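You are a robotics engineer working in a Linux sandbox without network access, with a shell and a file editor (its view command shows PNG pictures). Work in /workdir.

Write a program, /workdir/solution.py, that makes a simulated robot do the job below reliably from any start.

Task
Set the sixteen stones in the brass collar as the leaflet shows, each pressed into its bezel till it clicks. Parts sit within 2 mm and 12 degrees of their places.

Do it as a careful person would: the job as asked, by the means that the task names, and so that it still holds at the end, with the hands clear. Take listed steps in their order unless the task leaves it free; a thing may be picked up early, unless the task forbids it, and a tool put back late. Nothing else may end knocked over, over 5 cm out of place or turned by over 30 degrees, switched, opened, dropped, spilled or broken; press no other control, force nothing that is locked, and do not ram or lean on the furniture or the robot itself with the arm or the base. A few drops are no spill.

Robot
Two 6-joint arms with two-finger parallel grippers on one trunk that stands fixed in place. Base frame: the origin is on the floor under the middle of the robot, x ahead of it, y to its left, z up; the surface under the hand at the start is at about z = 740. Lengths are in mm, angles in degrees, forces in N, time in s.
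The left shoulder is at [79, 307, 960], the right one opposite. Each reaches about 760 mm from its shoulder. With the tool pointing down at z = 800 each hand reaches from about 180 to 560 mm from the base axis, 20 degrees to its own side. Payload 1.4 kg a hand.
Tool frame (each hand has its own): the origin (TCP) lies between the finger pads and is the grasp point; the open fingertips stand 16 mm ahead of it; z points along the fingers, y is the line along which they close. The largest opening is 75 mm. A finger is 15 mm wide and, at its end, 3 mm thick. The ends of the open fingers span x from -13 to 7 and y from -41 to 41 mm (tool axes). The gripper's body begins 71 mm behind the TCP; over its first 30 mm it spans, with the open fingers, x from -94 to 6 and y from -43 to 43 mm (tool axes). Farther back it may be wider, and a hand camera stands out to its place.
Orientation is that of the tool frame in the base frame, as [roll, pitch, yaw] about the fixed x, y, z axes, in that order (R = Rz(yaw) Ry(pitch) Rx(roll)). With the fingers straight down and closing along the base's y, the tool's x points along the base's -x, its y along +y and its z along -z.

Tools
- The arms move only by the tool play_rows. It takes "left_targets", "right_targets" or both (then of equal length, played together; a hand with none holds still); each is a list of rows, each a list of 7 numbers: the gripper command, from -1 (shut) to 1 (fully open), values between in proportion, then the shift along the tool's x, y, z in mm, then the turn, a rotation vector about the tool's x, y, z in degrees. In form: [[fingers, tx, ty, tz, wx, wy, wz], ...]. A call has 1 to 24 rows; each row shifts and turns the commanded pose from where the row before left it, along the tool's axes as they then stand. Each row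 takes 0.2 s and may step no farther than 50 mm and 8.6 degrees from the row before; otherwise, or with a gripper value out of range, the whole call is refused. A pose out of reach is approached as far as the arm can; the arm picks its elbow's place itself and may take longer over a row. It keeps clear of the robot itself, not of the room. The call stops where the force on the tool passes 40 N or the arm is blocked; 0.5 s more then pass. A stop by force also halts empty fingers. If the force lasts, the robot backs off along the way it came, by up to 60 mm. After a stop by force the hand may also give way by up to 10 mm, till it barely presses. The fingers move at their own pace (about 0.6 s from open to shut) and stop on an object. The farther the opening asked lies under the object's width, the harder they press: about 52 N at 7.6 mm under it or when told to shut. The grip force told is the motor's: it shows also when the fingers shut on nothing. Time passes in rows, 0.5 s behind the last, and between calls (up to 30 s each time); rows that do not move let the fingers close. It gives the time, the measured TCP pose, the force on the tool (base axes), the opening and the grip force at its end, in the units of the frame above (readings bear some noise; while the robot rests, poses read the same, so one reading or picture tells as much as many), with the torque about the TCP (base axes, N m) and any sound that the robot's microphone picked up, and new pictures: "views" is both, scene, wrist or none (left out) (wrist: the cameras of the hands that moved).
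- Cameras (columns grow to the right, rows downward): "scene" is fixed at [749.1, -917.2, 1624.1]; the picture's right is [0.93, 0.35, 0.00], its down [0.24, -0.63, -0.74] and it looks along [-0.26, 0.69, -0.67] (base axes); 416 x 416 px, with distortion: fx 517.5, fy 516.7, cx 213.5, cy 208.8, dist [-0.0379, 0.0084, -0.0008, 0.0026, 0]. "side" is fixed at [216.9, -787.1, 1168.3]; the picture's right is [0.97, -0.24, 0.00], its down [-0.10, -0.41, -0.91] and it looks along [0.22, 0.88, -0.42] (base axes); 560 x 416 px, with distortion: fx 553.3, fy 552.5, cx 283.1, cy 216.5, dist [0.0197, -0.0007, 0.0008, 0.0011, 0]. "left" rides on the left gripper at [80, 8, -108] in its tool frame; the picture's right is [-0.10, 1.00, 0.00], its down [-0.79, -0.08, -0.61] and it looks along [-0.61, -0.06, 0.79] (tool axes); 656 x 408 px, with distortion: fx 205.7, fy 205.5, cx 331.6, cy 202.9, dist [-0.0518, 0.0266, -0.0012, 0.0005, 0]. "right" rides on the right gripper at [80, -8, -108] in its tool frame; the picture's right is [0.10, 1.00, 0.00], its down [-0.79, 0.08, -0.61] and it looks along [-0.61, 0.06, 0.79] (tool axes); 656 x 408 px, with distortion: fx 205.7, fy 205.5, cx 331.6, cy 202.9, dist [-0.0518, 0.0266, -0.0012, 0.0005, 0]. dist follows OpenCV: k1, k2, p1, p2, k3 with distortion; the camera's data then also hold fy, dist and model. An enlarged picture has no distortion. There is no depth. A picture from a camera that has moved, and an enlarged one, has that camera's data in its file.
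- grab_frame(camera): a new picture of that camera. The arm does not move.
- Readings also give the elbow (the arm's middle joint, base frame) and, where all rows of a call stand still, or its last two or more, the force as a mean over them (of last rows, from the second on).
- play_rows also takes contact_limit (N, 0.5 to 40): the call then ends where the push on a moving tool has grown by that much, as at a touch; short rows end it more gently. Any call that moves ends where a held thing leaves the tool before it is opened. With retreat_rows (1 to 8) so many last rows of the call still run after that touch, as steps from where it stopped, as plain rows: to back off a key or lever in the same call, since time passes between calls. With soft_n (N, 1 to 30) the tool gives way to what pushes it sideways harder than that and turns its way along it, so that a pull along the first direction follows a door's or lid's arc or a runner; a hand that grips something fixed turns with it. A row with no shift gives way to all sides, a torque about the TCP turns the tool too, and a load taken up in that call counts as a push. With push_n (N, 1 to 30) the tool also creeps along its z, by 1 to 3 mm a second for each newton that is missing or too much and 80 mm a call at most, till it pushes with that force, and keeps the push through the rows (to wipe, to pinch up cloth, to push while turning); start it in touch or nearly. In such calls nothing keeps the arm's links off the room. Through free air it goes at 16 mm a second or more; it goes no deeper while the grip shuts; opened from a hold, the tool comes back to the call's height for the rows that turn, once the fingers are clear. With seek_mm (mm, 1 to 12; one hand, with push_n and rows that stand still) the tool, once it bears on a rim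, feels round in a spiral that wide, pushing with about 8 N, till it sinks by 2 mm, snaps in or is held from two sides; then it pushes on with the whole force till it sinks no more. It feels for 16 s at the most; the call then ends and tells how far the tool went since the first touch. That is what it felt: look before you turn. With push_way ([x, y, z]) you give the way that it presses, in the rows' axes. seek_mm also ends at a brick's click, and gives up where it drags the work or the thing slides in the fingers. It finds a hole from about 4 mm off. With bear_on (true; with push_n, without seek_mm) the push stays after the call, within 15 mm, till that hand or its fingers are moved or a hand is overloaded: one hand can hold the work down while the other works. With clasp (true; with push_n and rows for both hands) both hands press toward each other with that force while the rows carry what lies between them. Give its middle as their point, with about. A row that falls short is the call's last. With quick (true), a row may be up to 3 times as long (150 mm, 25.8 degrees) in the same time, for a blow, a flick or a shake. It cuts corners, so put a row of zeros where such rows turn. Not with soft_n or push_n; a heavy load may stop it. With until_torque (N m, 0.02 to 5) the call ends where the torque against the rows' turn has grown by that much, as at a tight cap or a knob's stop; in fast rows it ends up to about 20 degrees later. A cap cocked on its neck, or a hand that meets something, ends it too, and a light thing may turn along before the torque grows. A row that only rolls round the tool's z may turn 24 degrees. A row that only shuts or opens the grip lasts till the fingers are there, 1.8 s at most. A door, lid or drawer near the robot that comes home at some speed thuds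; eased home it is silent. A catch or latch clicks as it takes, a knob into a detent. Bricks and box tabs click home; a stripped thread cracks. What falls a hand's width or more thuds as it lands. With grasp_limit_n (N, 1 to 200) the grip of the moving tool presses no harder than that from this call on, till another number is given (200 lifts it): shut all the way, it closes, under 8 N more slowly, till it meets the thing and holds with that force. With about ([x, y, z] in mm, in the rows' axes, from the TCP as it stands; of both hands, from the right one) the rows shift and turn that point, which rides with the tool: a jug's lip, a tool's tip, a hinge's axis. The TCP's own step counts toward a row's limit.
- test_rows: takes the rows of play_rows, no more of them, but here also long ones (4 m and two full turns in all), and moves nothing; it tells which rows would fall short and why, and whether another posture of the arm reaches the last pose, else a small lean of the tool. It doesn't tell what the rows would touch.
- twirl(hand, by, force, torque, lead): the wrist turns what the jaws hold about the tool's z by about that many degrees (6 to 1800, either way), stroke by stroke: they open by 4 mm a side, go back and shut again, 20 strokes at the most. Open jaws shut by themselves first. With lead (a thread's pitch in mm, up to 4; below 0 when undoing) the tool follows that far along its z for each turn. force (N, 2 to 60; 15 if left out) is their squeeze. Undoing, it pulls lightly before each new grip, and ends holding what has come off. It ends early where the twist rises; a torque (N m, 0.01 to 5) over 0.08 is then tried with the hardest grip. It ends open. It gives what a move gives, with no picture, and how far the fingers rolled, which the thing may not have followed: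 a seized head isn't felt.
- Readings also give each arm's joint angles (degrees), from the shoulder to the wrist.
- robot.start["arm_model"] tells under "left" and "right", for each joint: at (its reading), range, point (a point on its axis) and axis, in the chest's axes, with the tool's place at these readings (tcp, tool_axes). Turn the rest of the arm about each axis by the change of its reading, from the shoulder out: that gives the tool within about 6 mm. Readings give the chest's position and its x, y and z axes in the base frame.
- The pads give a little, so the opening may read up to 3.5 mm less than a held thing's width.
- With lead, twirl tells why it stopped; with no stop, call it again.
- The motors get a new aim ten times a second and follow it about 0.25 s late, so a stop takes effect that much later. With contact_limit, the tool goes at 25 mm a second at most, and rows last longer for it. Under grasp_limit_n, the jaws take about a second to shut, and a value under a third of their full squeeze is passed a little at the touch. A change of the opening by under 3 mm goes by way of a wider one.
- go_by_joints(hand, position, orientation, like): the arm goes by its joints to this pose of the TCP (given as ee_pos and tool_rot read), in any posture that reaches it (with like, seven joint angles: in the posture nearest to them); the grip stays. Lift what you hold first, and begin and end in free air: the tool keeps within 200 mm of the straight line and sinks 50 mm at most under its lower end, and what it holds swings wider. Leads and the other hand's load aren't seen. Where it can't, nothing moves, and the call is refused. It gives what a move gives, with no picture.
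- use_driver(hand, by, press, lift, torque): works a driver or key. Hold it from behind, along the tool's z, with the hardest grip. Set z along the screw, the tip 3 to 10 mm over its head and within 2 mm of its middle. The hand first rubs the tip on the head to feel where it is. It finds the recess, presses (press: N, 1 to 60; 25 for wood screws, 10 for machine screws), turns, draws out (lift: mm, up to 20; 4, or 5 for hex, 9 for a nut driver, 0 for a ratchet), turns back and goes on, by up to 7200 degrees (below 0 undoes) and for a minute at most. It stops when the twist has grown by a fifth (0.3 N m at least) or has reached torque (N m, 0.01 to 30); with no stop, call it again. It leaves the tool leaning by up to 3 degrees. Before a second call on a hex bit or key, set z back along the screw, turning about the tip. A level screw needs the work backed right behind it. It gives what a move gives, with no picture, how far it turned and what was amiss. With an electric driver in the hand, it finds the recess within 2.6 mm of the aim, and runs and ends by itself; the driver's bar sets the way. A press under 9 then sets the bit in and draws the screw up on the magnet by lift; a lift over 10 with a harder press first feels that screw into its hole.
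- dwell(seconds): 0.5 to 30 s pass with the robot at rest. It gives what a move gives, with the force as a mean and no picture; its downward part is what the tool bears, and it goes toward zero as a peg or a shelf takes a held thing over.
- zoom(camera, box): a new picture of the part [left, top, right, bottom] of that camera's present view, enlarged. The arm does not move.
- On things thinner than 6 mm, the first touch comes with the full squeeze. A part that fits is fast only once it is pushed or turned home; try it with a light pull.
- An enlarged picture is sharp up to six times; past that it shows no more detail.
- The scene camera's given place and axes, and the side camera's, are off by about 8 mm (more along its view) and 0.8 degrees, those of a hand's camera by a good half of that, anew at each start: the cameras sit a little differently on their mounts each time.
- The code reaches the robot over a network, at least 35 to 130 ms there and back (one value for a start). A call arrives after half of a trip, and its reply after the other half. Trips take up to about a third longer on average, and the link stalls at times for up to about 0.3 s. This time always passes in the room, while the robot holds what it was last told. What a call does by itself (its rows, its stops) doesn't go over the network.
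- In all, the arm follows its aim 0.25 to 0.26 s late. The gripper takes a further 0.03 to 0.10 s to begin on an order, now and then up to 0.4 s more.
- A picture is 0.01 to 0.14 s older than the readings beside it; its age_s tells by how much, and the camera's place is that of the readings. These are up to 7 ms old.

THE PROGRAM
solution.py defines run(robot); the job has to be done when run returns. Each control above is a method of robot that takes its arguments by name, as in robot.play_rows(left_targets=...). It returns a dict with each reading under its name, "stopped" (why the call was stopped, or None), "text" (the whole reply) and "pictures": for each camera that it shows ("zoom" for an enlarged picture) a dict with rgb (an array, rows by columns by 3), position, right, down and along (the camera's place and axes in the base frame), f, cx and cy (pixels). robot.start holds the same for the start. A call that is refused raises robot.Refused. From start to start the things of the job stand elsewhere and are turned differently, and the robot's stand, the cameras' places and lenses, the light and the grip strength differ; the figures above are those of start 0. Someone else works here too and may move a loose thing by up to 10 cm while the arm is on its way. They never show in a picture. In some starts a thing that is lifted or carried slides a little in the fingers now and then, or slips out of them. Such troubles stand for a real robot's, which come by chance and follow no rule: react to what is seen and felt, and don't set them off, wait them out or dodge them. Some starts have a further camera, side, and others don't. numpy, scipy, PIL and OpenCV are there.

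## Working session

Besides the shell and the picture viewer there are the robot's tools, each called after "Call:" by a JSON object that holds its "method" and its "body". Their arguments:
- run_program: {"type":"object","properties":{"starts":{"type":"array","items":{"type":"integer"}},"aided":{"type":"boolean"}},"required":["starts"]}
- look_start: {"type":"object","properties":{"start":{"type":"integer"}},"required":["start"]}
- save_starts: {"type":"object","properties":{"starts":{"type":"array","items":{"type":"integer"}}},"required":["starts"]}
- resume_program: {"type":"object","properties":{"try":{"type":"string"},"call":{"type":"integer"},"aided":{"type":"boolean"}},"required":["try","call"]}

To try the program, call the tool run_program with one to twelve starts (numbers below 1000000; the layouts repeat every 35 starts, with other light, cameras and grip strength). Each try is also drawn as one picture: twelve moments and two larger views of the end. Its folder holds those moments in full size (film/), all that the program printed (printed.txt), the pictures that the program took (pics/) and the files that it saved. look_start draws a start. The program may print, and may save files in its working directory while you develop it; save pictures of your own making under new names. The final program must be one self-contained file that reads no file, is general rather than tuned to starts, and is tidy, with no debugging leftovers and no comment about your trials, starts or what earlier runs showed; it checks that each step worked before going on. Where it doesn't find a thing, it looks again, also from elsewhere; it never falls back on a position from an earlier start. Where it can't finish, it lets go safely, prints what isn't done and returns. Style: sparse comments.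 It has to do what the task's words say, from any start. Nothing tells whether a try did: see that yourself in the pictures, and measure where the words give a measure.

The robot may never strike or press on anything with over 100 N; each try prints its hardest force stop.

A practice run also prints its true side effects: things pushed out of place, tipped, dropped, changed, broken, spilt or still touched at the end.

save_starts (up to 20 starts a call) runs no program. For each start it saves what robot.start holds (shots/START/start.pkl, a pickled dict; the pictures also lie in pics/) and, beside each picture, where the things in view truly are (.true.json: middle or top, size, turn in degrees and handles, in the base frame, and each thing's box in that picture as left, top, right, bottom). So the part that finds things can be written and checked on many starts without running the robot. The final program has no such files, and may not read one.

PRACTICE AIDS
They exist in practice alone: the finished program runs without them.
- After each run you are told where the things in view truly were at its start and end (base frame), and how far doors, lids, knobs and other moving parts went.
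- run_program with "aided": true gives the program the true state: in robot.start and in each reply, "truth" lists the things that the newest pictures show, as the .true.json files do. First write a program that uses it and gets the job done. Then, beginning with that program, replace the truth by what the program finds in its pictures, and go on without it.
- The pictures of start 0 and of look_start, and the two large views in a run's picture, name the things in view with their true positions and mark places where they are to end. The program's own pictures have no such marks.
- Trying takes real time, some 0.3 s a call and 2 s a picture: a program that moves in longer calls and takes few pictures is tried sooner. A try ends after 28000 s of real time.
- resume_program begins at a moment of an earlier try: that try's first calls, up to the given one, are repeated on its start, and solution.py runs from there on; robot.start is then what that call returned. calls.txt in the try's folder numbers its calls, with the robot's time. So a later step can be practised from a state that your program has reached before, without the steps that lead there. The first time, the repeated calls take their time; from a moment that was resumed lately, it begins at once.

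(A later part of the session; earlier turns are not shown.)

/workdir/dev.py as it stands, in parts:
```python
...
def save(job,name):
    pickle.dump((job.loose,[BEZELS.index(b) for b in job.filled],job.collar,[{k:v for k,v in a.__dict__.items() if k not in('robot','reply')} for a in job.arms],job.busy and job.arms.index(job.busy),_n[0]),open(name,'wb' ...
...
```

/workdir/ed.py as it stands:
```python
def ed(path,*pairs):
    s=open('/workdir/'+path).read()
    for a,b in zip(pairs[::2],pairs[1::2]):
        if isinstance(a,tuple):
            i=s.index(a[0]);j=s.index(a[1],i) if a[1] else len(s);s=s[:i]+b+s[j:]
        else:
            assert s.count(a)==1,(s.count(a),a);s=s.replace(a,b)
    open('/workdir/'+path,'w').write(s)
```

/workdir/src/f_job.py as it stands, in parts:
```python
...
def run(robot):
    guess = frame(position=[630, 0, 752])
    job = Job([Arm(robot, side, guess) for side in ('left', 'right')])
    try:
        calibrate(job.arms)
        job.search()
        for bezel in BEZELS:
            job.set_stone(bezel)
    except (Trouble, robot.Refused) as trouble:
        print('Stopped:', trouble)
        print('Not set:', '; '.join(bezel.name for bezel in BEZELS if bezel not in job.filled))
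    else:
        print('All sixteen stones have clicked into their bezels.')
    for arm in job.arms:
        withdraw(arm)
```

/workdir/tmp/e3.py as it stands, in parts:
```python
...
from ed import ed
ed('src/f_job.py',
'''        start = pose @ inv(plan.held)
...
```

Call:
{"method": "look_start", "body": {"start": 1003}}

```text
time: 0.0
left_ee_pos: [315.3, 107.0, 964.5]
left_tool_rot: [-179.7, 0.0, 179.8]
left_contact_force: [0.7, -0.3, -0.3]
left_moment: [-0.02, 0.0, -0.02]
left_finger_gap: 75.0
left_gripper_force: 0.0
left_joint angles: [32.7, 18.4, 0.0, 86.6, 74.8, 89.7, 32.5]
left_elbow: [146.9, 244.0, 1210.0]
right_ee_pos: [303.6, -136.3, 964.1]
right_tool_rot: [179.8, 0.0, -179.7]
right_contact_force: [0.5, 0.4, 0.0]
right_moment: [0.03, -0.02, 0.01]
right_finger_gap: 75.0
right_gripper_force: 0.0
right_joint angles: [29.5, 12.9, 0.0, 93.8, 73.2, 89.8, 29.3]
right_elbow: [129.0, -261.1, 1217.1]
chest position: [-0.1, 0.1, 959.9]
chest axes: [[1.0, 0.0004, 0.0], [-0.0004, 1.0, 0.0], [0.0, 0.0, 1.0]]
pictures: runs/042_start1003/pics/000_scene.png, runs/042_start1003/pics/000_right.png, runs/042_start1003/pics/000_left.png, runs/042_start1003/pics/000_side.png
```

```bash
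cd /workdir && python - <<'E'
from PIL import Image
a=Image.open('runs/042_start1003/pics/000_side.png');b=Image.open('runs/042_start1003/pics/000_scene.png')
print(a.size,b.size)
w=Image.new('RGB',(a.width+b.width,max(a.height,b.height)));w.paste(a,(0,0));w.paste(b,(a.width,0));w.save('tmp/v1003.png')
E
ls pics data | head -60
```

```text
(560, 416) (416, 416)
data:
arms0.pkl
arms1.pkl
arms13.pkl
arms24.pkl
arms26.pkl
arms29.pkl
arms4.pkl
arms8.pkl
arms9.pkl
ba.pkl
collars.pkl
colviews.pkl
insp.pkl
kin0.pkl
kin24.pkl
kin5.pkl
look24.pkl
low.pkl
set1.pkl
set13.pkl
set24.pkl
set26.pkl
set29.pkl
set4.pkl
set8.pkl
set9.pkl
solution_v1.py
stiff.pkl
top8.pkl

pics:
```

View /workdir/tmp/v1003.png

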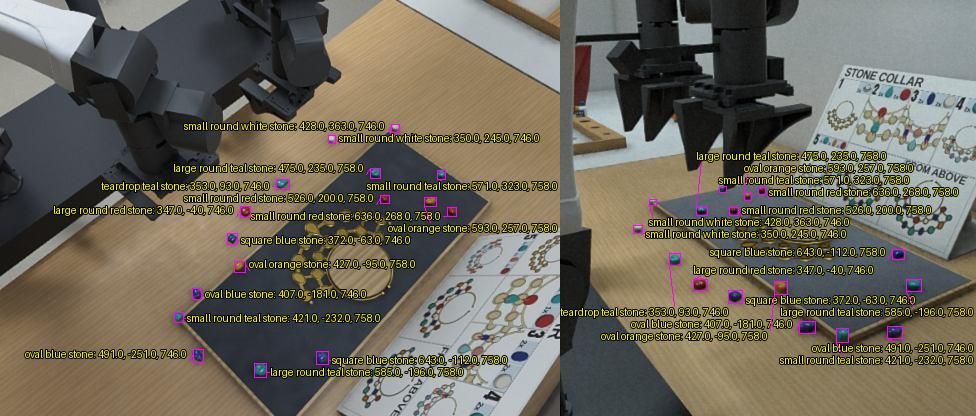

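```bash
cd /workdir && ls runs/041_start35 runs/041_start35/pics | head -30; python - <<'E'
import glob,re,collections
d=collections.defaultdict(list)
for f in sorted(glob.glob('runs/*_start*')):
    n,s=re.match(r'runs/(\d+)_start(\d+)',f).groups()
    if len(glob.glob(f+'/pics/*zoom*.png'))>20: d[int(s)%35].append(f[5:])
for k in range(35): print(k,d[k][-3:])
E
```

```text
runs/041_start35:
calls.txt
d0001.jpg
d0002.jpg
d0003.jpg
d0004.jpg
d0005.jpg
d0006.jpg
d0007.jpg
d0008.jpg
d0009.jpg
d0010.jpg
d0011.jpg
d0012.jpg
d0013.jpg
d0014.jpg
d0015.jpg
d0016.jpg
d0017.jpg
d0018.jpg
d0019.jpg
d0020.jpg
d0021.jpg
d0022.jpg
d0023.jpg
d0024.jpg
d0025.jpg
d0026.jpg
d0027.jpg
d0028.jpg
0 ['031_start0', '032_start0', '041_start35']
1 ['025_start1', '026_start1', '037_start36']
2 ['027_start2', '041_start37']
3 ['027_start3', '030_start3', '041_start38']
4 ['037_start39', '040_start39', '040_start74']
5 ['031_start5', '032_start5', '041_start40']
6 ['030_start6', '041_start41']
7 ['031_start7', '032_start7', '041_start42']
8 ['022_start8', '027_start8', '037_start43']
9 ['037_start44', '040_start44', '040_start79']
10 ['031_start10', '032_start10', '041_start45']
11 ['027_start11', '030_start11', '037_start46']
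12 ['034_start12', '041_start47']
13 ['027_start13', '030_start13', '037_start48']
14 ['034_start14', '041_start49']
15 ['030_start15', '037_start50']
16 ['034_start16', '041_start51']
17 ['041_start52']
18 ['034_start18', '041_start53']
19 ['030_start19', '037_start54']
20 ['030_start20', '037_start55']
21 ['035_start21']
22 ['035_start22']
23 ['034_start23']
24 ['027_start24', '030_start24', '037_start59']
25 ['034_start25']
26 ['022_start26', '027_start26', '037_start61']
27 ['035_start27']
28 ['035_start28']
29 ['019_start29', '022_start29', '027_start29']
30 ['037_start30', '040_start30', '040_start65']
31 ['035_start31']
32 ['035_start32']
33 ['035_start33']
34 ['035_start34']
```

```bash
cd /workdir && ls runs/041_start35/pics | head -8; python - <<'E'
import glob,re,collections
from PIL import Image
ims=[]
for r in ['041_start35','037_start36','041_start37','041_start38']:
    f=sorted(glob.glob(f'runs/{r}/pics/*zoom*.png'))[0]
    ims.append(Image.open(f).convert('RGB'))
print(ims[0].size)
w,h=ims[0].size
W=Image.new('RGB',(2*w,2*h))
for i,m in enumerate(ims): W.paste(m,(i%2*w,i//2*h))
W.save('tmp/leaf.png')
E
```

```text
000_left.json
000_left.png
000_right.json
000_right.png
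000_scene.json
000_scene.png
000_side.json
000_side.png
(656, 412)
```

View /workdir/tmp/leaf.png

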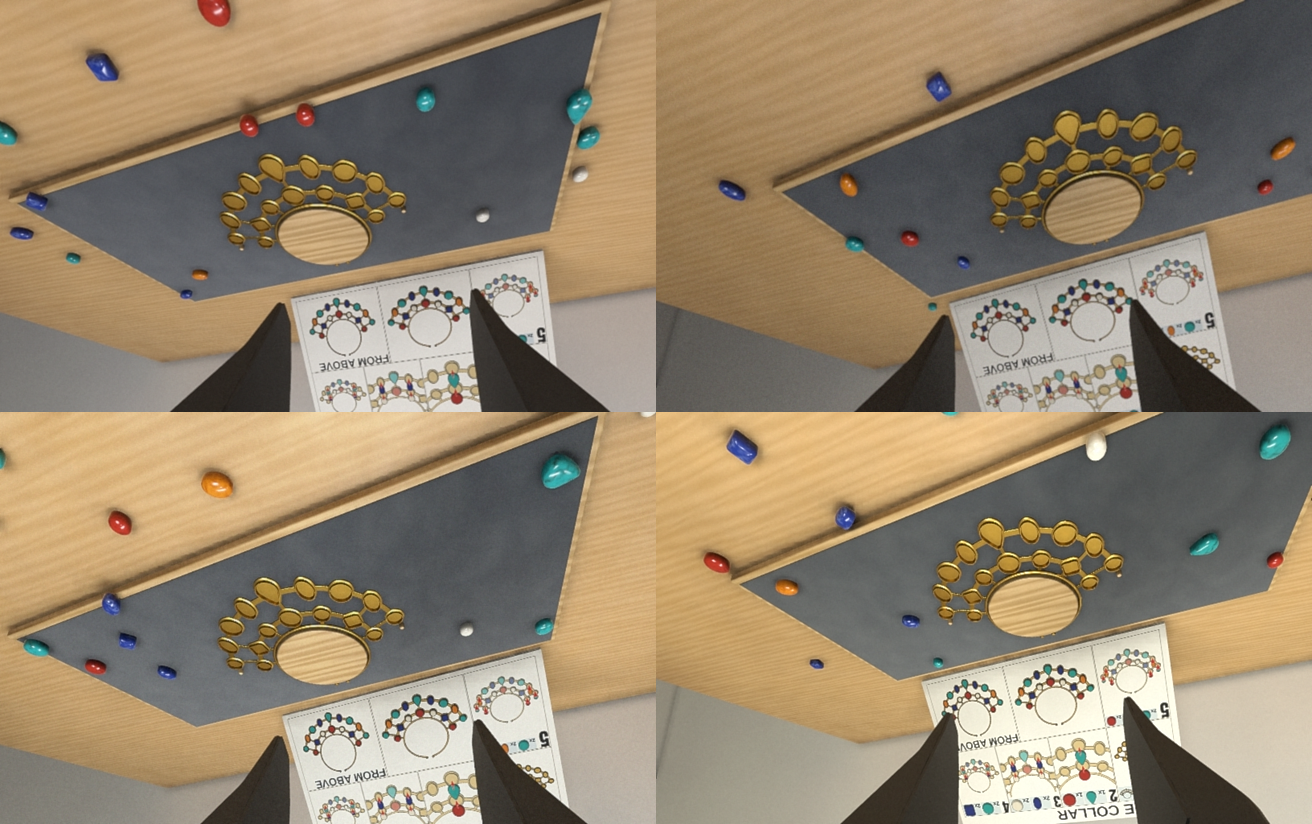

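```bash
cd /workdir && python - <<'E'
import glob,re,collections,numpy as np,cv2
from PIL import Image,ImageDraw
d=collections.defaultdict(list)
for f in sorted(glob.glob('runs/*_start*')):
    n,s=re.match(r'runs/(\d+)_start(\d+)',f).groups()
    if len(glob.glob(f+'/pics/*zoom*.png'))>20 and int(n) in (27,30,31,32,34,35,37,40,41): d[int(s)%35].append(f)
W=Image.new('RGB',(6*280,6*190))
for k in range(35):
    f=sorted(glob.glob(d[k][-1]+'/pics/*zoom*.png'))[0]
    m=Image.open(f).convert('RGB');a=np.asarray(m).astype(int)
    c=m.crop((270,205,550,395));ImageDraw.Draw(c).text((3,3),str(k),fill=(255,255,0))
    W.paste(c,(k%6*280,k//6*190))
W.save('tmp/leaf.png')
E
```

```text
(no output)
```

View /workdir/tmp/leaf.png

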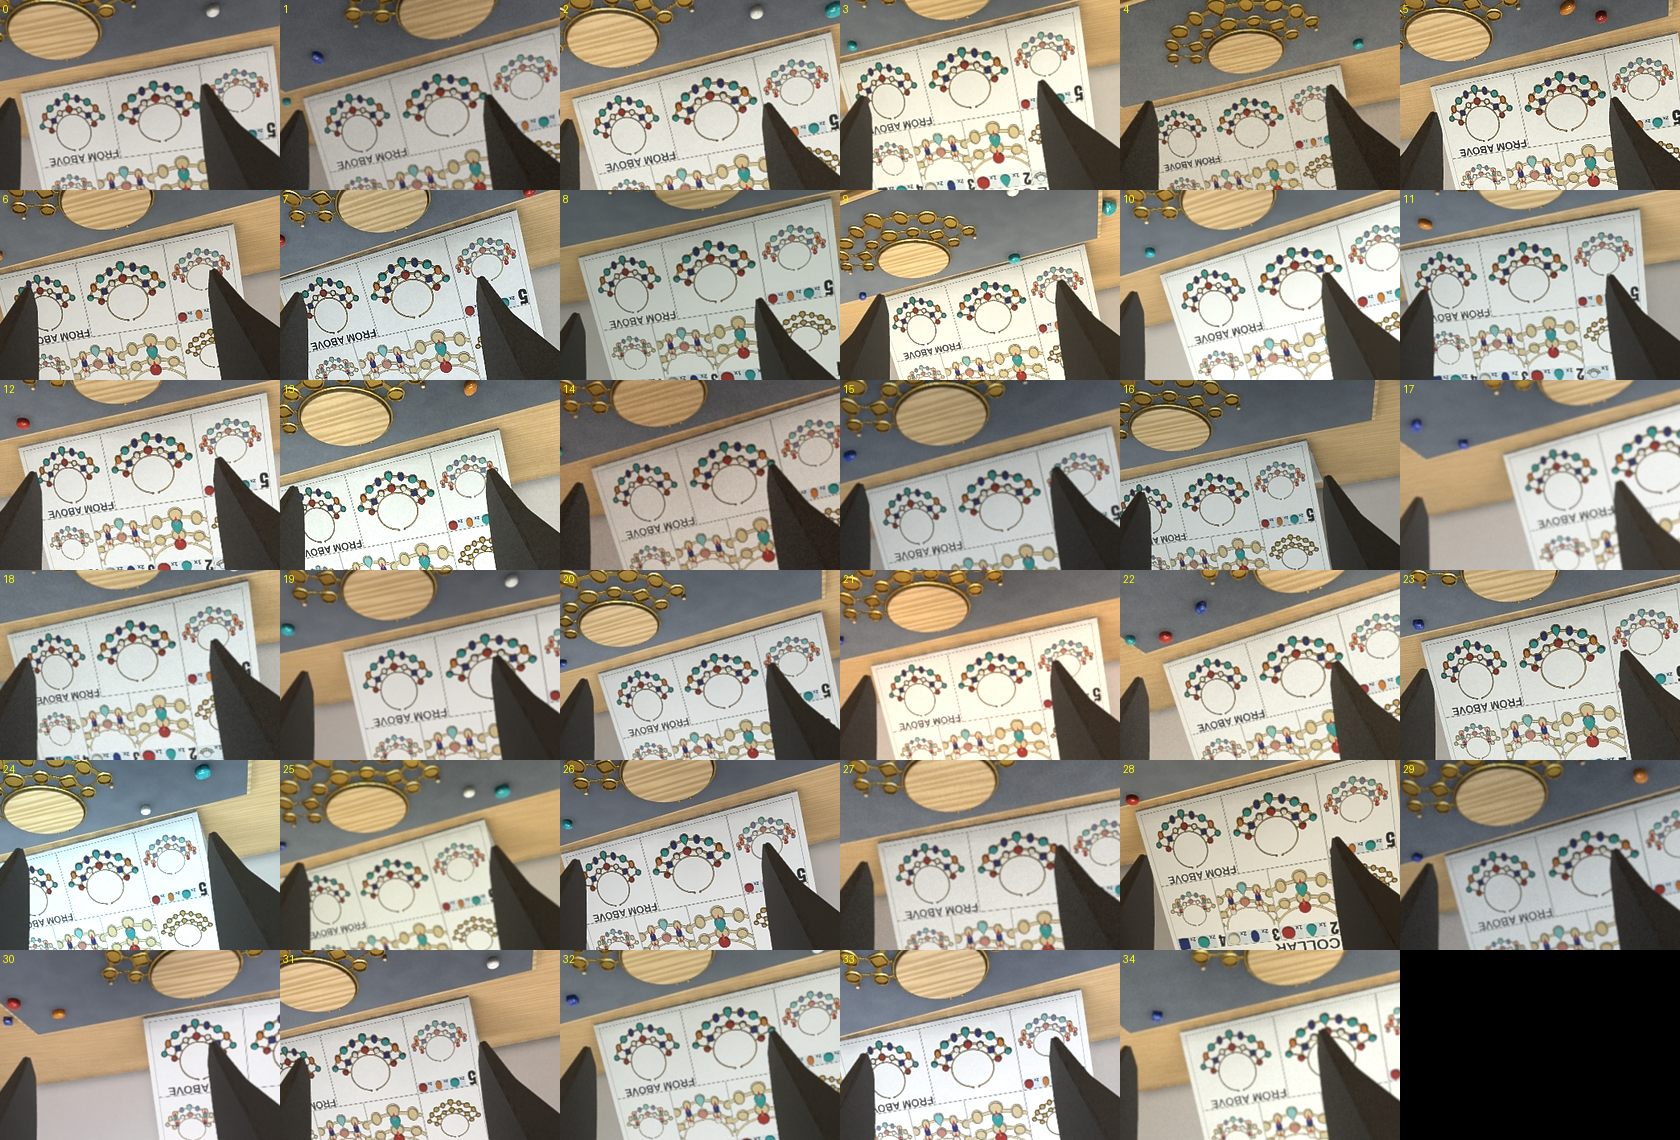

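```bash
cd /workdir && python - <<'E'
from ed import ed
ed('src/f_job.py',"    except (Trouble, robot.Refused) as trouble:","    except Exception as trouble:")
E
python build.py && cp solution.py data/solution_v2.py && python -c "import solution" && grep -n "#" solution.py | grep -v "# --"
```

```text
undefined set()
unused {'run', '_', '__init__'}
unused attrs set()
lines 1651 long []
189:# depth behind the tip, width and thickness of a finger
679:# joint offsets, shift and turn of the collar, shift and turn of the camera on its mount
682:# degrees that the joints give way for a newton pressed down, by the lever in millimetres
```

Call:
{"method": "run_program", "body": {"starts": [100,101,102,103,104,105,106,107,108,109,110,114]}}

```text
start 100: the program ran to its end; ended at 1703 s after 1146 calls; force stops 0; side effects: none; picture: runs/043_start100/film.png
truly, at the start (base frame, mm): small round red stone middle [668.0, 304.0, 758.0], turned 174.0 degrees; square blue stone middle [453.0, 219.0, 746.0], turned 3.0 degrees; small round white stone middle [481.0, 413.0, 758.0], turned -11.0 degrees; large round red stone middle [615.0, -106.0, 758.0], turned -163.0 degrees; small round white stone middle [324.0, 242.0, 746.0], turned -80.0 degrees; square blue stone middle [673.0, -157.0, 746.0], turned -118.0 degrees; small round red stone middle [382.0, 384.0, 746.0], turned 178.0 degrees; small round teal stone middle [454.0, 130.0, 746.0], turned -138.0 degrees; oval orange stone middle [455.0, 330.0, 746.0], turned -46.0 degrees; large round teal stone middle [458.0, 78.0, 750.0], turned 90.0 degrees; oval blue stone middle [496.0, -33.0, 758.0], turned -69.0 degrees; teardrop teal stone middle [650.0, 438.0, 758.0], turned -50.0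 degrees; oval blue stone middle [425.0, 267.0, 746.0], turned 171.0 degrees; large round teal stone middle [473.0, 174.0, 758.0], turned -153.0 degrees; oval orange stone middle [663.0, -57.0, 758.0], turned 179.0 degrees; small round teal stone middle [464.0, -167.0, 746.0], turned -82.0 degrees
truly, at the end (base frame, mm): small round red stone middle [619.0, 80.0, 760.0], turned 127.0 degrees; square blue stone middle [588.0, 216.0, 760.0], turned 2.0 degrees; small round white stone middle [566.0, 121.0, 760.0], turned -2.0 degrees; large round red stone middle [558.0, 155.0, 760.0], turned -76.0 degrees; small round white stone middle [566.0, 189.0, 760.0], turned -46.0 degrees; square blue stone middle [588.0, 94.0, 760.0], turned -91.0 degrees; small round red stone middle [619.0, 230.0, 760.0], turned 119.0 degrees; small round teal stone middle [601.0, 261.0, 760.0], turned -175.0 degrees; oval orange stone middle [570.0, 245.0, 760.0], turned -88.0 degrees; large round teal stone middle [545.0, 90.0, 760.0], turned 15.0 degrees; oval blue stone middle [530.0, 121.0, 760.0], turned -92.0 degrees; teardrop teal stone middle [520.0, 155.0, 760.0], turned -91.0 degrees; oval blue stone middle [530.0, 189.0, 760.0], turned -90.0 degrees; large round teal stone middle [545.0, 220.0, 760.0], turned -157.0 degrees; oval orange stone middle [570.0, 65.0, 760.0], turned -94.0 degrees; small round teal stone middle [601.0, 49.0, 760.0], turned -39.0 degrees
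Trying again with the large teal stone: the fingers do not get round it.
All sixteen stones have clicked into their bezels.

start 101: the program ran to its end; ended at 1345 s after 890 calls; force stops 0; side effects: none; picture: runs/043_start101/film.png
truly, at the start (base frame, mm): small round red stone middle [351.0, -24.0, 746.0], turned 6.0 degrees; square blue stone middle [503.0, -273.0, 758.0], turned 55.0 degrees; small round white stone middle [628.0, 189.0, 758.0], turned -157.0 degrees; large round red stone middle [355.0, -247.0, 746.0], turned 38.0 degrees; small round white stone middle [338.0, 197.0, 746.0], turned -160.0 degrees; square blue stone middle [318.0, -134.0, 746.0], turned -141.0 degrees; small round red stone middle [326.0, 267.0, 746.0], turned -46.0 degrees; small round teal stone middle [428.0, 145.0, 758.0], turned 33.0 degrees; oval orange stone middle [503.0, 103.0, 758.0], turned -19.0 degrees; large round teal stone middle [401.0, -94.0, 746.0], turned 85.0 degrees; oval blue stone middle [443.0, -316.0, 758.0], turned 107.0 degrees; teardrop teal stone middle [516.0, 289.0, 746.0], turned 176.0 degrees; oval blue stone middle [597.0, -303.0, 758.0], turned -125.0 degrees; large round teal stone middle [456.0, 212.0, 758.0], turned 102.0 degrees; oval orange stone middle [400.0, -29.0, 746.0], turned 36.0 degrees; small round teal stone middle [642.0, -265.0, 758.0], turned -138.0 degrees
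truly, at the end (base frame, mm): small round red stone middle [569.0, 30.0, 760.0], turned 7.0 degrees; square blue stone middle [538.0, -106.0, 760.0], turned 90.0 degrees; small round white stone middle [516.0, -79.0, 760.0], turned -160.0 degrees; large round red stone middle [508.0, -45.0, 760.0], turned 22.0 degrees; small round white stone middle [516.0, -11.0, 760.0], turned -133.0 degrees; square blue stone middle [538.0, 16.0, 760.0], turned -90.0 degrees; small round red stone middle [569.0, -120.0, 760.0], turned -68.0 degrees; small round teal stone middle [551.0, -151.0, 760.0], turned -8.0 degrees; oval orange stone middle [520.0, 45.0, 760.0], turned -91.0 degrees; large round teal stone middle [495.0, -110.0, 760.0], turned 113.0 degrees; oval blue stone middle [480.0, -11.0, 760.0], turned 90.0 degrees; teardrop teal stone middle [470.0, -45.0, 760.0], turned -90.0 degrees; oval blue stone middle [480.0, -79.0, 760.0], turned -90.0 degrees; large round teal stone middle [495.0, 20.0, 760.0], turned 83.0 degrees; oval orange stone middle [520.0, -135.0, 760.0], turned -89.0 degrees; small round teal stone middle [551.0, 61.0, 760.0], turned -135.0 degrees
All sixteen stones have clicked into their bezels.

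start 102: the program ran to its end; ended at 2222 s after 1337 calls; force stops 0; side effects: none; picture: runs/043_start102/film.png
truly, at the start (base frame, mm): small round red stone middle [425.0, 175.0, 758.0], turned -42.0 degrees; square blue stone middle [614.0, -106.0, 758.0], turned -5.0 degrees; small round white stone middle [384.0, 49.0, 747.0], turned -105.0 degrees; large round red stone middle [402.0, -57.0, 746.0], turned 120.0 degrees; small round white stone middle [649.0, 236.0, 758.0], turned 46.0 degrees; square blue stone middle [541.0, -105.0, 758.0], turned -171.0 degrees; small round red stone middle [429.0, 408.0, 746.0], turned 36.0 degrees; small round teal stone middle [497.0, 264.0, 758.0], turned 27.0 degrees; oval orange stone middle [401.0, 89.0, 746.0], turned -174.0 degrees; large round teal stone middle [401.0, -120.0, 746.0], turned -157.0 degrees; oval blue stone middle [411.0, -245.0, 746.0], turned 102.0 degrees; teardrop teal stone middle [409.0, 1.0, 746.0], turned 27.0 degrees; oval blue stone middle [461.0, -141.0, 758.0], turned 118.0 degrees; large round teal stone middle [576.0, 359.0, 750.0], turned 2.0 degrees; oval orange stone middle [580.0, -285.0, 746.0], turned 131.0 degrees; small round teal stone middle [563.0, -203.0, 758.0], turned -106.0 degrees
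truly, at the end (base frame, mm): small round red stone middle [570.0, -20.0, 760.0], turned -51.0 degrees; square blue stone middle [539.0, -6.0, 760.0], turned 3.0 degrees; small round white stone middle [517.0, 21.0, 760.0], turned 98.0 degrees; large round red stone middle [509.0, 55.0, 760.0], turned 122.0 degrees; small round white stone middle [517.0, 89.0, 760.0], turned 18.0 degrees; square blue stone middle [539.0, 116.0, 760.0], turned -180.0 degrees; small round red stone middle [570.0, 130.0, 760.0], turned -38.0 degrees; small round teal stone middle [552.0, 161.0, 760.0], turned -25.0 degrees; oval orange stone middle [521.0, 145.0, 760.0], turned -89.0 degrees; large round teal stone middle [496.0, 120.0, 760.0], turned 175.0 degrees; oval blue stone middle [481.0, 21.0, 760.0], turned 90.0 degrees; teardrop teal stone middle [471.0, 55.0, 760.0], turned -89.0 degrees; oval blue stone middle [481.0, 89.0, 760.0], turned 90.0 degrees; large round teal stone middle [496.0, -10.0, 760.0], turned -56.0 degrees; oval orange stone middle [521.0, -35.0, 760.0], turned 89.0 degrees; small round teal stone middle [552.0, -51.0, 760.0], turned -76.0 degrees
Trying again with the teardrop teal stone: the fingers do not get round it.
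Trying again with the teardrop teal stone: the fingers do not get round it.
Trying again with the teardrop teal stone: the fingers do not get round it.
Trying again with the teardrop teal stone: the fingers do not get round it.
Trying again with the teardrop teal stone: the fingers do not get round it.
Trying again with the teardrop teal stone: the fingers do not get round it.
Trying again with the teardrop teal stone: the fingers do not get round it.
Trying again with the teardrop teal stone: the fingers do not get round it.
Trying again with the small white stone: it lies otherwise.
All sixteen stones have clicked into their bezels.

start 103: the program ran to its end; ended at 1366 s after 879 calls; force stops 0; side effects: none; picture: runs/043_start103/film.png
truly, at the start (base frame, mm): small round red stone middle [371.0, 334.0, 746.0], turned -119.0 degrees; square blue stone middle [427.0, -135.0, 758.0], turned -72.0 degrees; small round white stone middle [400.0, 99.0, 746.0], turned 125.0 degrees; large round red stone middle [400.0, -207.0, 746.0], turned -172.0 degrees; small round white stone middle [594.0, 358.0, 746.0], turned -178.0 degrees; square blue stone middle [632.0, -159.0, 758.0], turned 149.0 degrees; small round red stone middle [347.0, 305.0, 746.0], turned 5.0 degrees; small round teal stone middle [629.0, 419.0, 746.0], turned -129.0 degrees; oval orange stone middle [504.0, 328.0, 758.0], turned -60.0 degrees; large round teal stone middle [380.0, 52.0, 746.0], turned -151.0 degrees; oval blue stone middle [635.0, -292.0, 746.0], turned -105.0 degrees; teardrop teal stone middle [348.0, 373.0, 746.0], turned 160.0 degrees; oval blue stone middle [286.0, -214.0, 746.0], turned 42.0 degrees; large round teal stone middle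 [500.0, 216.0, 758.0], turned 14.0 degrees; oval orange stone middle [570.0, 210.0, 758.0], turned 25.0 degrees; small round teal stone middle [505.0, -244.0, 746.0], turned -137.0 degrees
truly, at the end (base frame, mm): small round red stone middle [569.0, 130.0, 760.0], turned 172.0 degrees; square blue stone middle [538.0, 115.0, 760.0], turned -89.0 degrees; small round white stone middle [516.0, 88.0, 760.0], turned 126.0 degrees; large round red stone middle [508.0, 55.0, 760.0], turned 176.0 degrees; small round white stone middle [515.0, 21.0, 760.0], turned 120.0 degrees; square blue stone middle [537.0, -6.0, 760.0], turned 177.0 degrees; small round red stone middle [568.0, -21.0, 760.0], turned -94.0 degrees; small round teal stone middle [551.0, 160.0, 760.0], turned 174.0 degrees; oval orange stone middle [520.0, 145.0, 760.0], turned -92.0 degrees; large round teal stone middle [495.0, -10.0, 760.0], turned -171.0 degrees; oval blue stone middle [479.0, 89.0, 760.0], turned -92.0 degrees; teardrop teal stone middle [470.0, 55.0, 760.0], turned -92.0 degrees; oval blue stone middle [479.0, 21.0, 760.0], turned 88.0 degrees; large round teal stone middle [495.0, 120.0, 760.0], turned -49.0 degrees; oval orange stone middle [519.0, -35.0, 760.0], turned 89.0 degrees; small round teal stone middle [550.0, -51.0, 760.0], turned -1.0 degrees
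All sixteen stones have clicked into their bezels.

start 104: the program ran to its end; ended at 1462 s after 945 calls; force stops 0; side effects: none; picture: runs/043_start104/film.png
truly, at the start (base frame, mm): small round red stone middle [496.0, 348.0, 758.0], turned -177.0 degrees; square blue stone middle [638.0, -59.0, 758.0], turned -38.0 degrees; small round white stone middle [426.0, 260.0, 758.0], turned 177.0 degrees; large round red stone middle [386.0, 209.0, 746.0], turned -49.0 degrees; small round white stone middle [508.0, 463.0, 746.0], turned -160.0 degrees; square blue stone middle [482.0, -124.0, 758.0], turned -76.0 degrees; small round red stone middle [391.0, 124.0, 747.0], turned -126.0 degrees; small round teal stone middle [605.0, 297.0, 758.0], turned -146.0 degrees; oval orange stone middle [611.0, 361.0, 758.0], turned -103.0 degrees; large round teal stone middle [541.0, -80.0, 758.0], turned -163.0 degrees; oval blue stone middle [439.0, -4.0, 758.0], turned 33.0 degrees; teardrop teal stone middle [380.0, 6.0, 746.0], turned -95.0 degrees; oval blue stone middle [284.0, -96.0, 746.0], turned 41.0 degrees; large round teal stone middle [473.0, 391.0, 758.0], turned 4.0 degrees; oval orange stone middle [381.0, -119.0, 746.0], turned 35.0 degrees; small round teal stone middle [486.0, -163.0, 746.0], turned 75.0 degrees
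truly, at the end (base frame, mm): small round red stone middle [569.0, 231.0, 760.0], turned 88.0 degrees; square blue stone middle [538.0, 95.0, 760.0], turned 89.0 degrees; small round white stone middle [516.0, 122.0, 760.0], turned -166.0 degrees; large round red stone middle [508.0, 155.0, 760.0], turned -33.0 degrees; small round white stone middle [516.0, 189.0, 760.0], turned 112.0 degrees; square blue stone middle [538.0, 216.0, 760.0], turned -91.0 degrees; small round red stone middle [569.0, 80.0, 760.0], turned -93.0 degrees; small round teal stone middle [551.0, 261.0, 760.0], turned 55.0 degrees; oval orange stone middle [520.0, 66.0, 760.0], turned -90.0 degrees; large round teal stone middle [495.0, 90.0, 760.0], turned -152.0 degrees; oval blue stone middle [479.0, 190.0, 760.0], turned 90.0 degrees; teardrop teal stone middle [470.0, 155.0, 760.0], turned -92.0 degrees; oval blue stone middle [479.0, 121.0, 760.0], turned 90.0 degrees; large round teal stone middle [495.0, 221.0, 760.0], turned -42.0 degrees; oval orange stone middle [520.0, 245.0, 760.0], turned 89.0 degrees; small round teal stone middle [551.0, 50.0, 760.0], turned 148.0 degrees
All sixteen stones have clicked into their bezels.

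start 105: the program ran to its end; ended at 1490 s after 930 calls; force stops 0; side effects: none; picture: runs/043_start105/film.png
truly, at the start (base frame, mm): small round red stone middle [421.0, 13.0, 758.0], turned 63.0 degrees; square blue stone middle [355.0, -68.0, 746.0], turned 75.0 degrees; small round white stone middle [605.0, 203.0, 758.0], turned -115.0 degrees; large round red stone middle [349.0, 38.0, 746.0], turned -17.0 degrees; small round white stone middle [587.0, 310.0, 746.0], turned -14.0 degrees; square blue stone middle [427.0, -249.0, 758.0], turned -64.0 degrees; small round red stone middle [427.0, 63.0, 758.0], turned 106.0 degrees; small round teal stone middle [445.0, 162.0, 758.0], turned -143.0 degrees; oval orange stone middle [374.0, 309.0, 746.0], turned -115.0 degrees; large round teal stone middle [368.0, -202.0, 746.0], turned 43.0 degrees; oval blue stone middle [641.0, -264.0, 758.0], turned 10.0 degrees; teardrop teal stone middle [492.0, 286.0, 758.0], turned -89.0 degrees; oval blue stone middle [466.0, -343.0, 746.0], turned -30.0 degrees; large round teal stone middle [540.0, 307.0, 746.0], turned -95.0 degrees; oval orange stone middle [600.0, -200.0, 758.0], turned 159.0 degrees; small round teal stone middle [523.0, -342.0, 746.0], turned -74.0 degrees
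truly, at the end (base frame, mm): small round red stone middle [569.0, 80.0, 760.0], turned 53.0 degrees; square blue stone middle [538.0, 66.0, 760.0], turned 88.0 degrees; small round white stone middle [516.0, -29.0, 760.0], turned -102.0 degrees; large round red stone middle [508.0, 5.0, 760.0], turned -63.0 degrees; small round white stone middle [516.0, 39.0, 760.0], turned -117.0 degrees; square blue stone middle [538.0, -56.0, 760.0], turned -92.0 degrees; small round red stone middle [569.0, -70.0, 760.0], turned 115.0 degrees; small round teal stone middle [551.0, 111.0, 760.0], turned -171.0 degrees; oval orange stone middle [520.0, 95.0, 760.0], turned -91.0 degrees; large round teal stone middle [495.0, -60.0, 760.0], turned 61.0 degrees; oval blue stone middle [480.0, -29.0, 760.0], turned 91.0 degrees; teardrop teal stone middle [470.0, 5.0, 760.0], turned -89.0 degrees; oval blue stone middle [480.0, 39.0, 760.0], turned -90.0 degrees; large round teal stone middle [495.0, 70.0, 760.0], turned -37.0 degrees; oval orange stone middle [520.0, -85.0, 760.0], turned 91.0 degrees; small round teal stone middle [551.0, -101.0, 760.0], turned -25.0 degrees
All sixteen stones have clicked into their bezels.

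start 106: the program ran to its end; ended at 1566 s after 981 calls; force stops 0; side effects: none; picture: runs/043_start106/film.png
truly, at the start (base frame, mm): small round red stone middle [466.0, 492.0, 746.0], turned 71.0 degrees; square blue stone middle [402.0, 67.0, 746.0], turned 8.0 degrees; small round white stone middle [353.0, 435.0, 746.0], turned 25.0 degrees; large round red stone middle [532.0, -60.0, 758.0], turned 6.0 degrees; small round white stone middle [507.0, 508.0, 746.0], turned 58.0 degrees; square blue stone middle [308.0, 35.0, 746.0], turned 28.0 degrees; small round red stone middle [628.0, 351.0, 758.0], turned 34.0 degrees; small round teal stone middle [626.0, 408.0, 758.0], turned 110.0 degrees; oval orange stone middle [574.0, 354.0, 758.0], turned 41.0 degrees; large round teal stone middle [513.0, -124.0, 758.0], turned 13.0 degrees; oval blue stone middle [605.0, -29.0, 758.0], turned -88.0 degrees; teardrop teal stone middle [392.0, 409.0, 746.0], turned -177.0 degrees; oval blue stone middle [411.0, -175.0, 746.0], turned -84.0 degrees; large round teal stone middle [365.0, 367.0, 746.0], turned 168.0 degrees; oval orange stone middle [441.0, -60.0, 758.0], turned 57.0 degrees; small round teal stone middle [713.0, -153.0, 746.0], turned -22.0 degrees
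truly, at the end (base frame, mm): small round red stone middle [569.0, 230.0, 760.0], turned -138.0 degrees; square blue stone middle [538.0, 94.0, 760.0], turned 89.0 degrees; small round white stone middle [516.0, 189.0, 760.0], turned -113.0 degrees; large round red stone middle [508.0, 155.0, 760.0], turned 40.0 degrees; small round white stone middle [516.0, 121.0, 760.0], turned -53.0 degrees; square blue stone middle [538.0, 216.0, 760.0], turned 88.0 degrees; small round red stone middle [569.0, 80.0, 760.0], turned 58.0 degrees; small round teal stone middle [551.0, 261.0, 760.0], turned 49.0 degrees; oval orange stone middle [520.0, 65.0, 760.0], turned 91.0 degrees; large round teal stone middle [495.0, 90.0, 760.0], turned 9.0 degrees; oval blue stone middle [479.0, 121.0, 760.0], turned -92.0 degrees; teardrop teal stone middle [470.0, 155.0, 760.0], turned -90.0 degrees; oval blue stone middle [479.0, 189.0, 760.0], turned -91.0 degrees; large round teal stone middle [495.0, 220.0, 760.0], turned 22.0 degrees; oval orange stone middle [520.0, 245.0, 760.0], turned 90.0 degrees; small round teal stone middle [551.0, 49.0, 760.0], turned 61.0 degrees
All sixteen stones have clicked into their bezels.

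start 107: the program ran to its end; ended at 1235 s after 776 calls; force stops 0; side effects: none; picture: runs/043_start107/film.png
truly, at the start (base frame, mm): small round red stone middle [374.0, -67.0, 746.0], turned 148.0 degrees; square blue stone middle [468.0, -174.0, 758.0], turned 125.0 degrees; small round white stone middle [433.0, 325.0, 746.0], turned -13.0 degrees; large round red stone middle [487.0, -248.0, 758.0], turned 177.0 degrees; small round white stone middle [600.0, 185.0, 758.0], turned -11.0 degrees; square blue stone middle [336.0, -157.0, 746.0], turned -58.0 degrees; small round red stone middle [298.0, -37.0, 746.0], turned 102.0 degrees; small round teal stone middle [290.0, 239.0, 746.0], turned 154.0 degrees; oval orange stone middle [378.0, 24.0, 746.0], turned -26.0 degrees; large round teal stone middle [439.0, -268.0, 758.0], turned 82.0 degrees; oval blue stone middle [529.0, -185.0, 758.0], turned 108.0 degrees; teardrop teal stone middle [451.0, 268.0, 758.0], turned -18.0 degrees; oval blue stone middle [424.0, -139.0, 758.0], turned -137.0 degrees; large round teal stone middle [634.0, 275.0, 758.0], turned 8.0 degrees; oval orange stone middle [315.0, 35.0, 746.0], turned 57.0 degrees; small round teal stone middle [311.0, -100.0, 746.0], turned -122.0 degrees
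truly, at the end (base frame, mm): small round red stone middle [569.0, 80.0, 760.0], turned 129.0 degrees; square blue stone middle [538.0, -56.0, 760.0], turned -176.0 degrees; small round white stone middle [516.0, 39.0, 760.0], turned -45.0 degrees; large round red stone middle [508.0, 5.0, 760.0], turned 174.0 degrees; small round white stone middle [516.0, -29.0, 760.0], turned -3.0 degrees; square blue stone middle [538.0, 66.0, 760.0], turned 0.0 degrees; small round red stone middle [569.0, -70.0, 760.0], turned 90.0 degrees; small round teal stone middle [551.0, -100.0, 760.0], turned 97.0 degrees; oval orange stone middle [520.0, 95.0, 760.0], turned 89.0 degrees; large round teal stone middle [495.0, -60.0, 760.0], turned 113.0 degrees; oval blue stone middle [480.0, 39.0, 760.0], turned 89.0 degrees; teardrop teal stone middle [470.0, 5.0, 760.0], turned -89.0 degrees; oval blue stone middle [480.0, -29.0, 760.0], turned -90.0 degrees; large round teal stone middle [495.0, 70.0, 760.0], turned -22.0 degrees; oval orange stone middle [520.0, -85.0, 760.0], turned -89.0 degrees; small round teal stone middle [551.0, 111.0, 760.0], turned -130.0 degrees
All sixteen stones have clicked into their bezels.

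start 108: the program ran to its end; ended at 1397 s after 865 calls; force stops 0; side effects: none; picture: runs/043_start108/film.png
truly, at the start (base frame, mm): small round red stone middle [612.0, 330.0, 758.0], turned -123.0 degrees; square blue stone middle [587.0, -311.0, 746.0], turned 71.0 degrees; small round white stone middle [313.0, 159.0, 746.0], turned 74.0 degrees; large round red stone middle [403.0, -226.0, 746.0], turned 142.0 degrees; small round white stone middle [427.0, 163.0, 758.0], turned 31.0 degrees; square blue stone middle [340.0, -89.0, 746.0], turned 103.0 degrees; small round red stone middle [544.0, 352.0, 747.0], turned 0.0 degrees; small round teal stone middle [401.0, 242.0, 746.0], turned 55.0 degrees; oval orange stone middle [322.0, 266.0, 746.0], turned 180.0 degrees; large round teal stone middle [367.0, 72.0, 746.0], turned 24.0 degrees; oval blue stone middle [409.0, -65.0, 747.0], turned 110.0 degrees; teardrop teal stone middle [560.0, 252.0, 758.0], turned -170.0 degrees; oval blue stone middle [544.0, -98.0, 758.0], turned 143.0 degrees; large round teal stone middle [474.0, 294.0, 758.0], turned 165.0 degrees; oval orange stone middle [444.0, -181.0, 758.0], turned -23.0 degrees; small round teal stone middle [644.0, -126.0, 758.0], turned 40.0 degrees
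truly, at the end (base frame, mm): small round red stone middle [569.0, 130.0, 760.0], turned 176.0 degrees; square blue stone middle [537.0, -6.0, 760.0], turned 90.0 degrees; small round white stone middle [516.0, 88.0, 760.0], turned 86.0 degrees; large round red stone middle [508.0, 55.0, 760.0], turned 124.0 degrees; small round white stone middle [516.0, 21.0, 760.0], turned -37.0 degrees; square blue stone middle [538.0, 115.0, 760.0], turned 89.0 degrees; small round red stone middle [569.0, -21.0, 760.0], turned 167.0 degrees; small round teal stone middle [551.0, 160.0, 760.0], turned 28.0 degrees; oval orange stone middle [520.0, 144.0, 760.0], turned 87.0 degrees; large round teal stone middle [495.0, 120.0, 760.0], turned 27.0 degrees; oval blue stone middle [479.0, 20.0, 760.0], turned 90.0 degrees; teardrop teal stone middle [470.0, 55.0, 760.0], turned -90.0 degrees; oval blue stone middle [479.0, 89.0, 760.0], turned 92.0 degrees; large round teal stone middle [495.0, -11.0, 760.0], turned 179.0 degrees; oval orange stone middle [519.0, -35.0, 760.0], turned -92.0 degrees; small round teal stone middle [550.0, -51.0, 760.0], turned 72.0 degrees
All sixteen stones have clicked into their bezels.

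start 109: the program ran to its end; ended at 1803 s after 1110 calls; force stops 0; side effects: none; picture: runs/043_start109/film.png
truly, at the start (base frame, mm): small round red stone middle [429.0, 55.0, 746.0], turned 104.0 degrees; square blue stone middle [508.0, -277.0, 746.0], turned -112.0 degrees; small round white stone middle [615.0, 343.0, 758.0], turned -72.0 degrees; large round red stone middle [431.0, -168.0, 746.0], turned 179.0 degrees; small round white stone middle [713.0, 365.0, 746.0], turned 90.0 degrees; square blue stone middle [505.0, -237.0, 747.0], turned 13.0 degrees; small round red stone middle [507.0, 92.0, 746.0], turned 137.0 degrees; small round teal stone middle [732.0, 220.0, 758.0], turned -143.0 degrees; oval orange stone middle [537.0, 196.0, 758.0], turned -177.0 degrees; large round teal stone middle [527.0, -136.0, 758.0], turned 55.0 degrees; oval blue stone middle [572.0, -213.0, 758.0], turned 178.0 degrees; teardrop teal stone middle [408.0, 122.0, 746.0], turned 95.0 degrees; oval blue stone middle [362.0, -36.0, 746.0], turned 16.0 degrees; large round teal stone middle [536.0, 364.0, 746.0], turned -152.0 degrees; oval orange stone middle [505.0, 142.0, 746.0], turned -172.0 degrees; small round teal stone middle [625.0, -315.0, 746.0], turned 20.0 degrees
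truly, at the end (base frame, mm): small round red stone middle [670.0, 131.0, 760.0], turned 87.0 degrees; square blue stone middle [639.0, 116.0, 760.0], turned 179.0 degrees; small round white stone middle [617.0, 89.0, 760.0], turned -101.0 degrees; large round red stone middle [609.0, 56.0, 760.0], turned -151.0 degrees; small round white stone middle [617.0, 22.0, 760.0], turned -5.0 degrees; square blue stone middle [638.0, -5.0, 760.0], turned 92.0 degrees; small round red stone middle [670.0, -20.0, 760.0], turned 153.0 degrees; small round teal stone middle [651.0, -50.0, 760.0], turned 177.0 degrees; oval orange stone middle [621.0, 145.0, 760.0], turned -91.0 degrees; large round teal stone middle [596.0, -10.0, 760.0], turned 26.0 degrees; oval blue stone middle [580.0, 21.0, 760.0], turned -91.0 degrees; teardrop teal stone middle [571.0, 56.0, 760.0], turned -89.0 degrees; oval blue stone middle [580.0, 90.0, 760.0], turned 91.0 degrees; large round teal stone middle [596.0, 121.0, 760.0], turned 104.0 degrees; oval orange stone middle [620.0, -34.0, 760.0], turned 91.0 degrees; small round teal stone middle [652.0, 161.0, 760.0], turned 95.0 degrees
Trying again with the small white stone: the fingers do not get round it.
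All sixteen stones have clicked into their bezels.

start 110: the program ran to its end; ended at 1475 s after 907 calls; force stops 0; side effects: none; picture: runs/043_start110/film.png
truly, at the start (base frame, mm): small round red stone middle [628.0, 156.0, 758.0], turned 94.0 degrees; square blue stone middle [595.0, -388.0, 746.0], turned 120.0 degrees; small round white stone middle [512.0, 261.0, 746.0], turned -99.0 degrees; large round red stone middle [489.0, -391.0, 746.0], turned -57.0 degrees; small round white stone middle [309.0, 156.0, 746.0], turned -141.0 degrees; square blue stone middle [616.0, -311.0, 758.0], turned 120.0 degrees; small round red stone middle [487.0, 204.0, 758.0], turned 63.0 degrees; small round teal stone middle [405.0, 153.0, 746.0], turned 124.0 degrees; oval orange stone middle [591.0, 120.0, 758.0], turned 28.0 degrees; large round teal stone middle [354.0, -208.0, 746.0], turned -141.0 degrees; oval blue stone middle [648.0, -283.0, 758.0], turned 11.0 degrees; teardrop teal stone middle [607.0, 231.0, 758.0], turned -81.0 degrees; oval blue stone middle [333.0, -361.0, 746.0], turned 154.0 degrees; large round teal stone middle [440.0, 242.0, 758.0], turned -64.0 degrees; oval orange stone middle [471.0, -330.0, 758.0], turned 152.0 degrees; small round teal stone middle [563.0, -322.0, 758.0], turned -100.0 degrees
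truly, at the end (base frame, mm): small round red stone middle [569.0, -120.0, 760.0], turned 62.0 degrees; square blue stone middle [538.0, 16.0, 760.0], turned -180.0 degrees; small round white stone middle [516.0, -79.0, 760.0], turned -26.0 degrees; large round red stone middle [508.0, -45.0, 760.0], turned -56.0 degrees; small round white stone middle [516.0, -11.0, 760.0], turned -97.0 degrees; square blue stone middle [538.0, -106.0, 760.0], turned 178.0 degrees; small round red stone middle [569.0, 30.0, 760.0], turned 36.0 degrees; small round teal stone middle [551.0, 60.0, 760.0], turned 79.0 degrees; oval orange stone middle [520.0, 45.0, 760.0], turned 87.0 degrees; large round teal stone middle [495.0, 20.0, 760.0], turned 177.0 degrees; oval blue stone middle [480.0, -79.0, 760.0], turned 90.0 degrees; teardrop teal stone middle [470.0, -45.0, 760.0], turned -89.0 degrees; oval blue stone middle [480.0, -11.0, 760.0], turned 89.0 degrees; large round teal stone middle [495.0, -110.0, 760.0], turned -165.0 degrees; oval orange stone middle [520.0, -135.0, 760.0], turned 90.0 degrees; small round teal stone middle [551.0, -151.0, 760.0], turned -63.0 degrees
Trying again with the small white stone: it lies otherwise.
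All sixteen stones have clicked into their bezels.

start 114: the program ran to its end; ended at 2344 s after 1505 calls; force stops 0; side effects: none; picture: runs/043_start114/film.png
truly, at the start (base frame, mm): small round red stone middle [455.0, -12.0, 746.0], turned 83.0 degrees; square blue stone middle [573.0, -209.0, 758.0], turned -117.0 degrees; small round white stone middle [589.0, 138.0, 758.0], turned -113.0 degrees; large round red stone middle [510.0, -371.0, 746.0], turned 123.0 degrees; small round white stone middle [423.0, -33.0, 746.0], turned -103.0 degrees; square blue stone middle [714.0, -229.0, 758.0], turned 107.0 degrees; small round red stone middle [545.0, 252.0, 747.0], turned -180.0 degrees; small round teal stone middle [462.0, -139.0, 746.0], turned 6.0 degrees; oval orange stone middle [512.0, -156.0, 747.0], turned 101.0 degrees; large round teal stone middle [432.0, -206.0, 746.0], turned -51.0 degrees; oval blue stone middle [629.0, -255.0, 758.0], turned 39.0 degrees; teardrop teal stone middle [700.0, 254.0, 749.0], turned 105.0 degrees; oval blue stone middle [755.0, -192.0, 758.0], turned -129.0 degrees; large round teal stone middle [761.0, 105.0, 758.0], turned -62.0 degrees; oval orange stone middle [558.0, -395.0, 746.0], turned 125.0 degrees; small round teal stone middle [563.0, -333.0, 758.0], turned 180.0 degrees
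truly, at the end (base frame, mm): small round red stone middle [669.0, 31.0, 760.0], turned 85.0 degrees; square blue stone middle [638.0, -105.0, 760.0], turned 90.0 degrees; small round white stone middle [616.0, -78.0, 760.0], turned -65.0 degrees; large round red stone middle [608.0, -45.0, 760.0], turned 150.0 degrees; small round white stone middle [616.0, -11.0, 760.0], turned -82.0 degrees; square blue stone middle [637.0, 16.0, 760.0], turned -179.0 degrees; small round red stone middle [669.0, -120.0, 760.0], turned 100.0 degrees; small round teal stone middle [650.0, 61.0, 760.0], turned 44.0 degrees; oval orange stone middle [620.0, -134.0, 760.0], turned 90.0 degrees; large round teal stone middle [595.0, 20.0, 760.0], turned -17.0 degrees; oval blue stone middle [579.0, -11.0, 760.0], turned 88.0 degrees; teardrop teal stone middle [570.0, -45.0, 760.0], turned -90.0 degrees; oval blue stone middle [580.0, -79.0, 760.0], turned -91.0 degrees; large round teal stone middle [596.0, -110.0, 760.0], turned -91.0 degrees; oval orange stone middle [619.0, 45.0, 760.0], turned 93.0 degrees; small round teal stone middle [651.0, -150.0, 760.0], turned -131.0 degrees
Trying again with the teardrop teal stone: the fingers do not get round it.
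Trying again with the teardrop teal stone: the fingers do not get round it.
All sixteen stones have clicked into their bezels.
```

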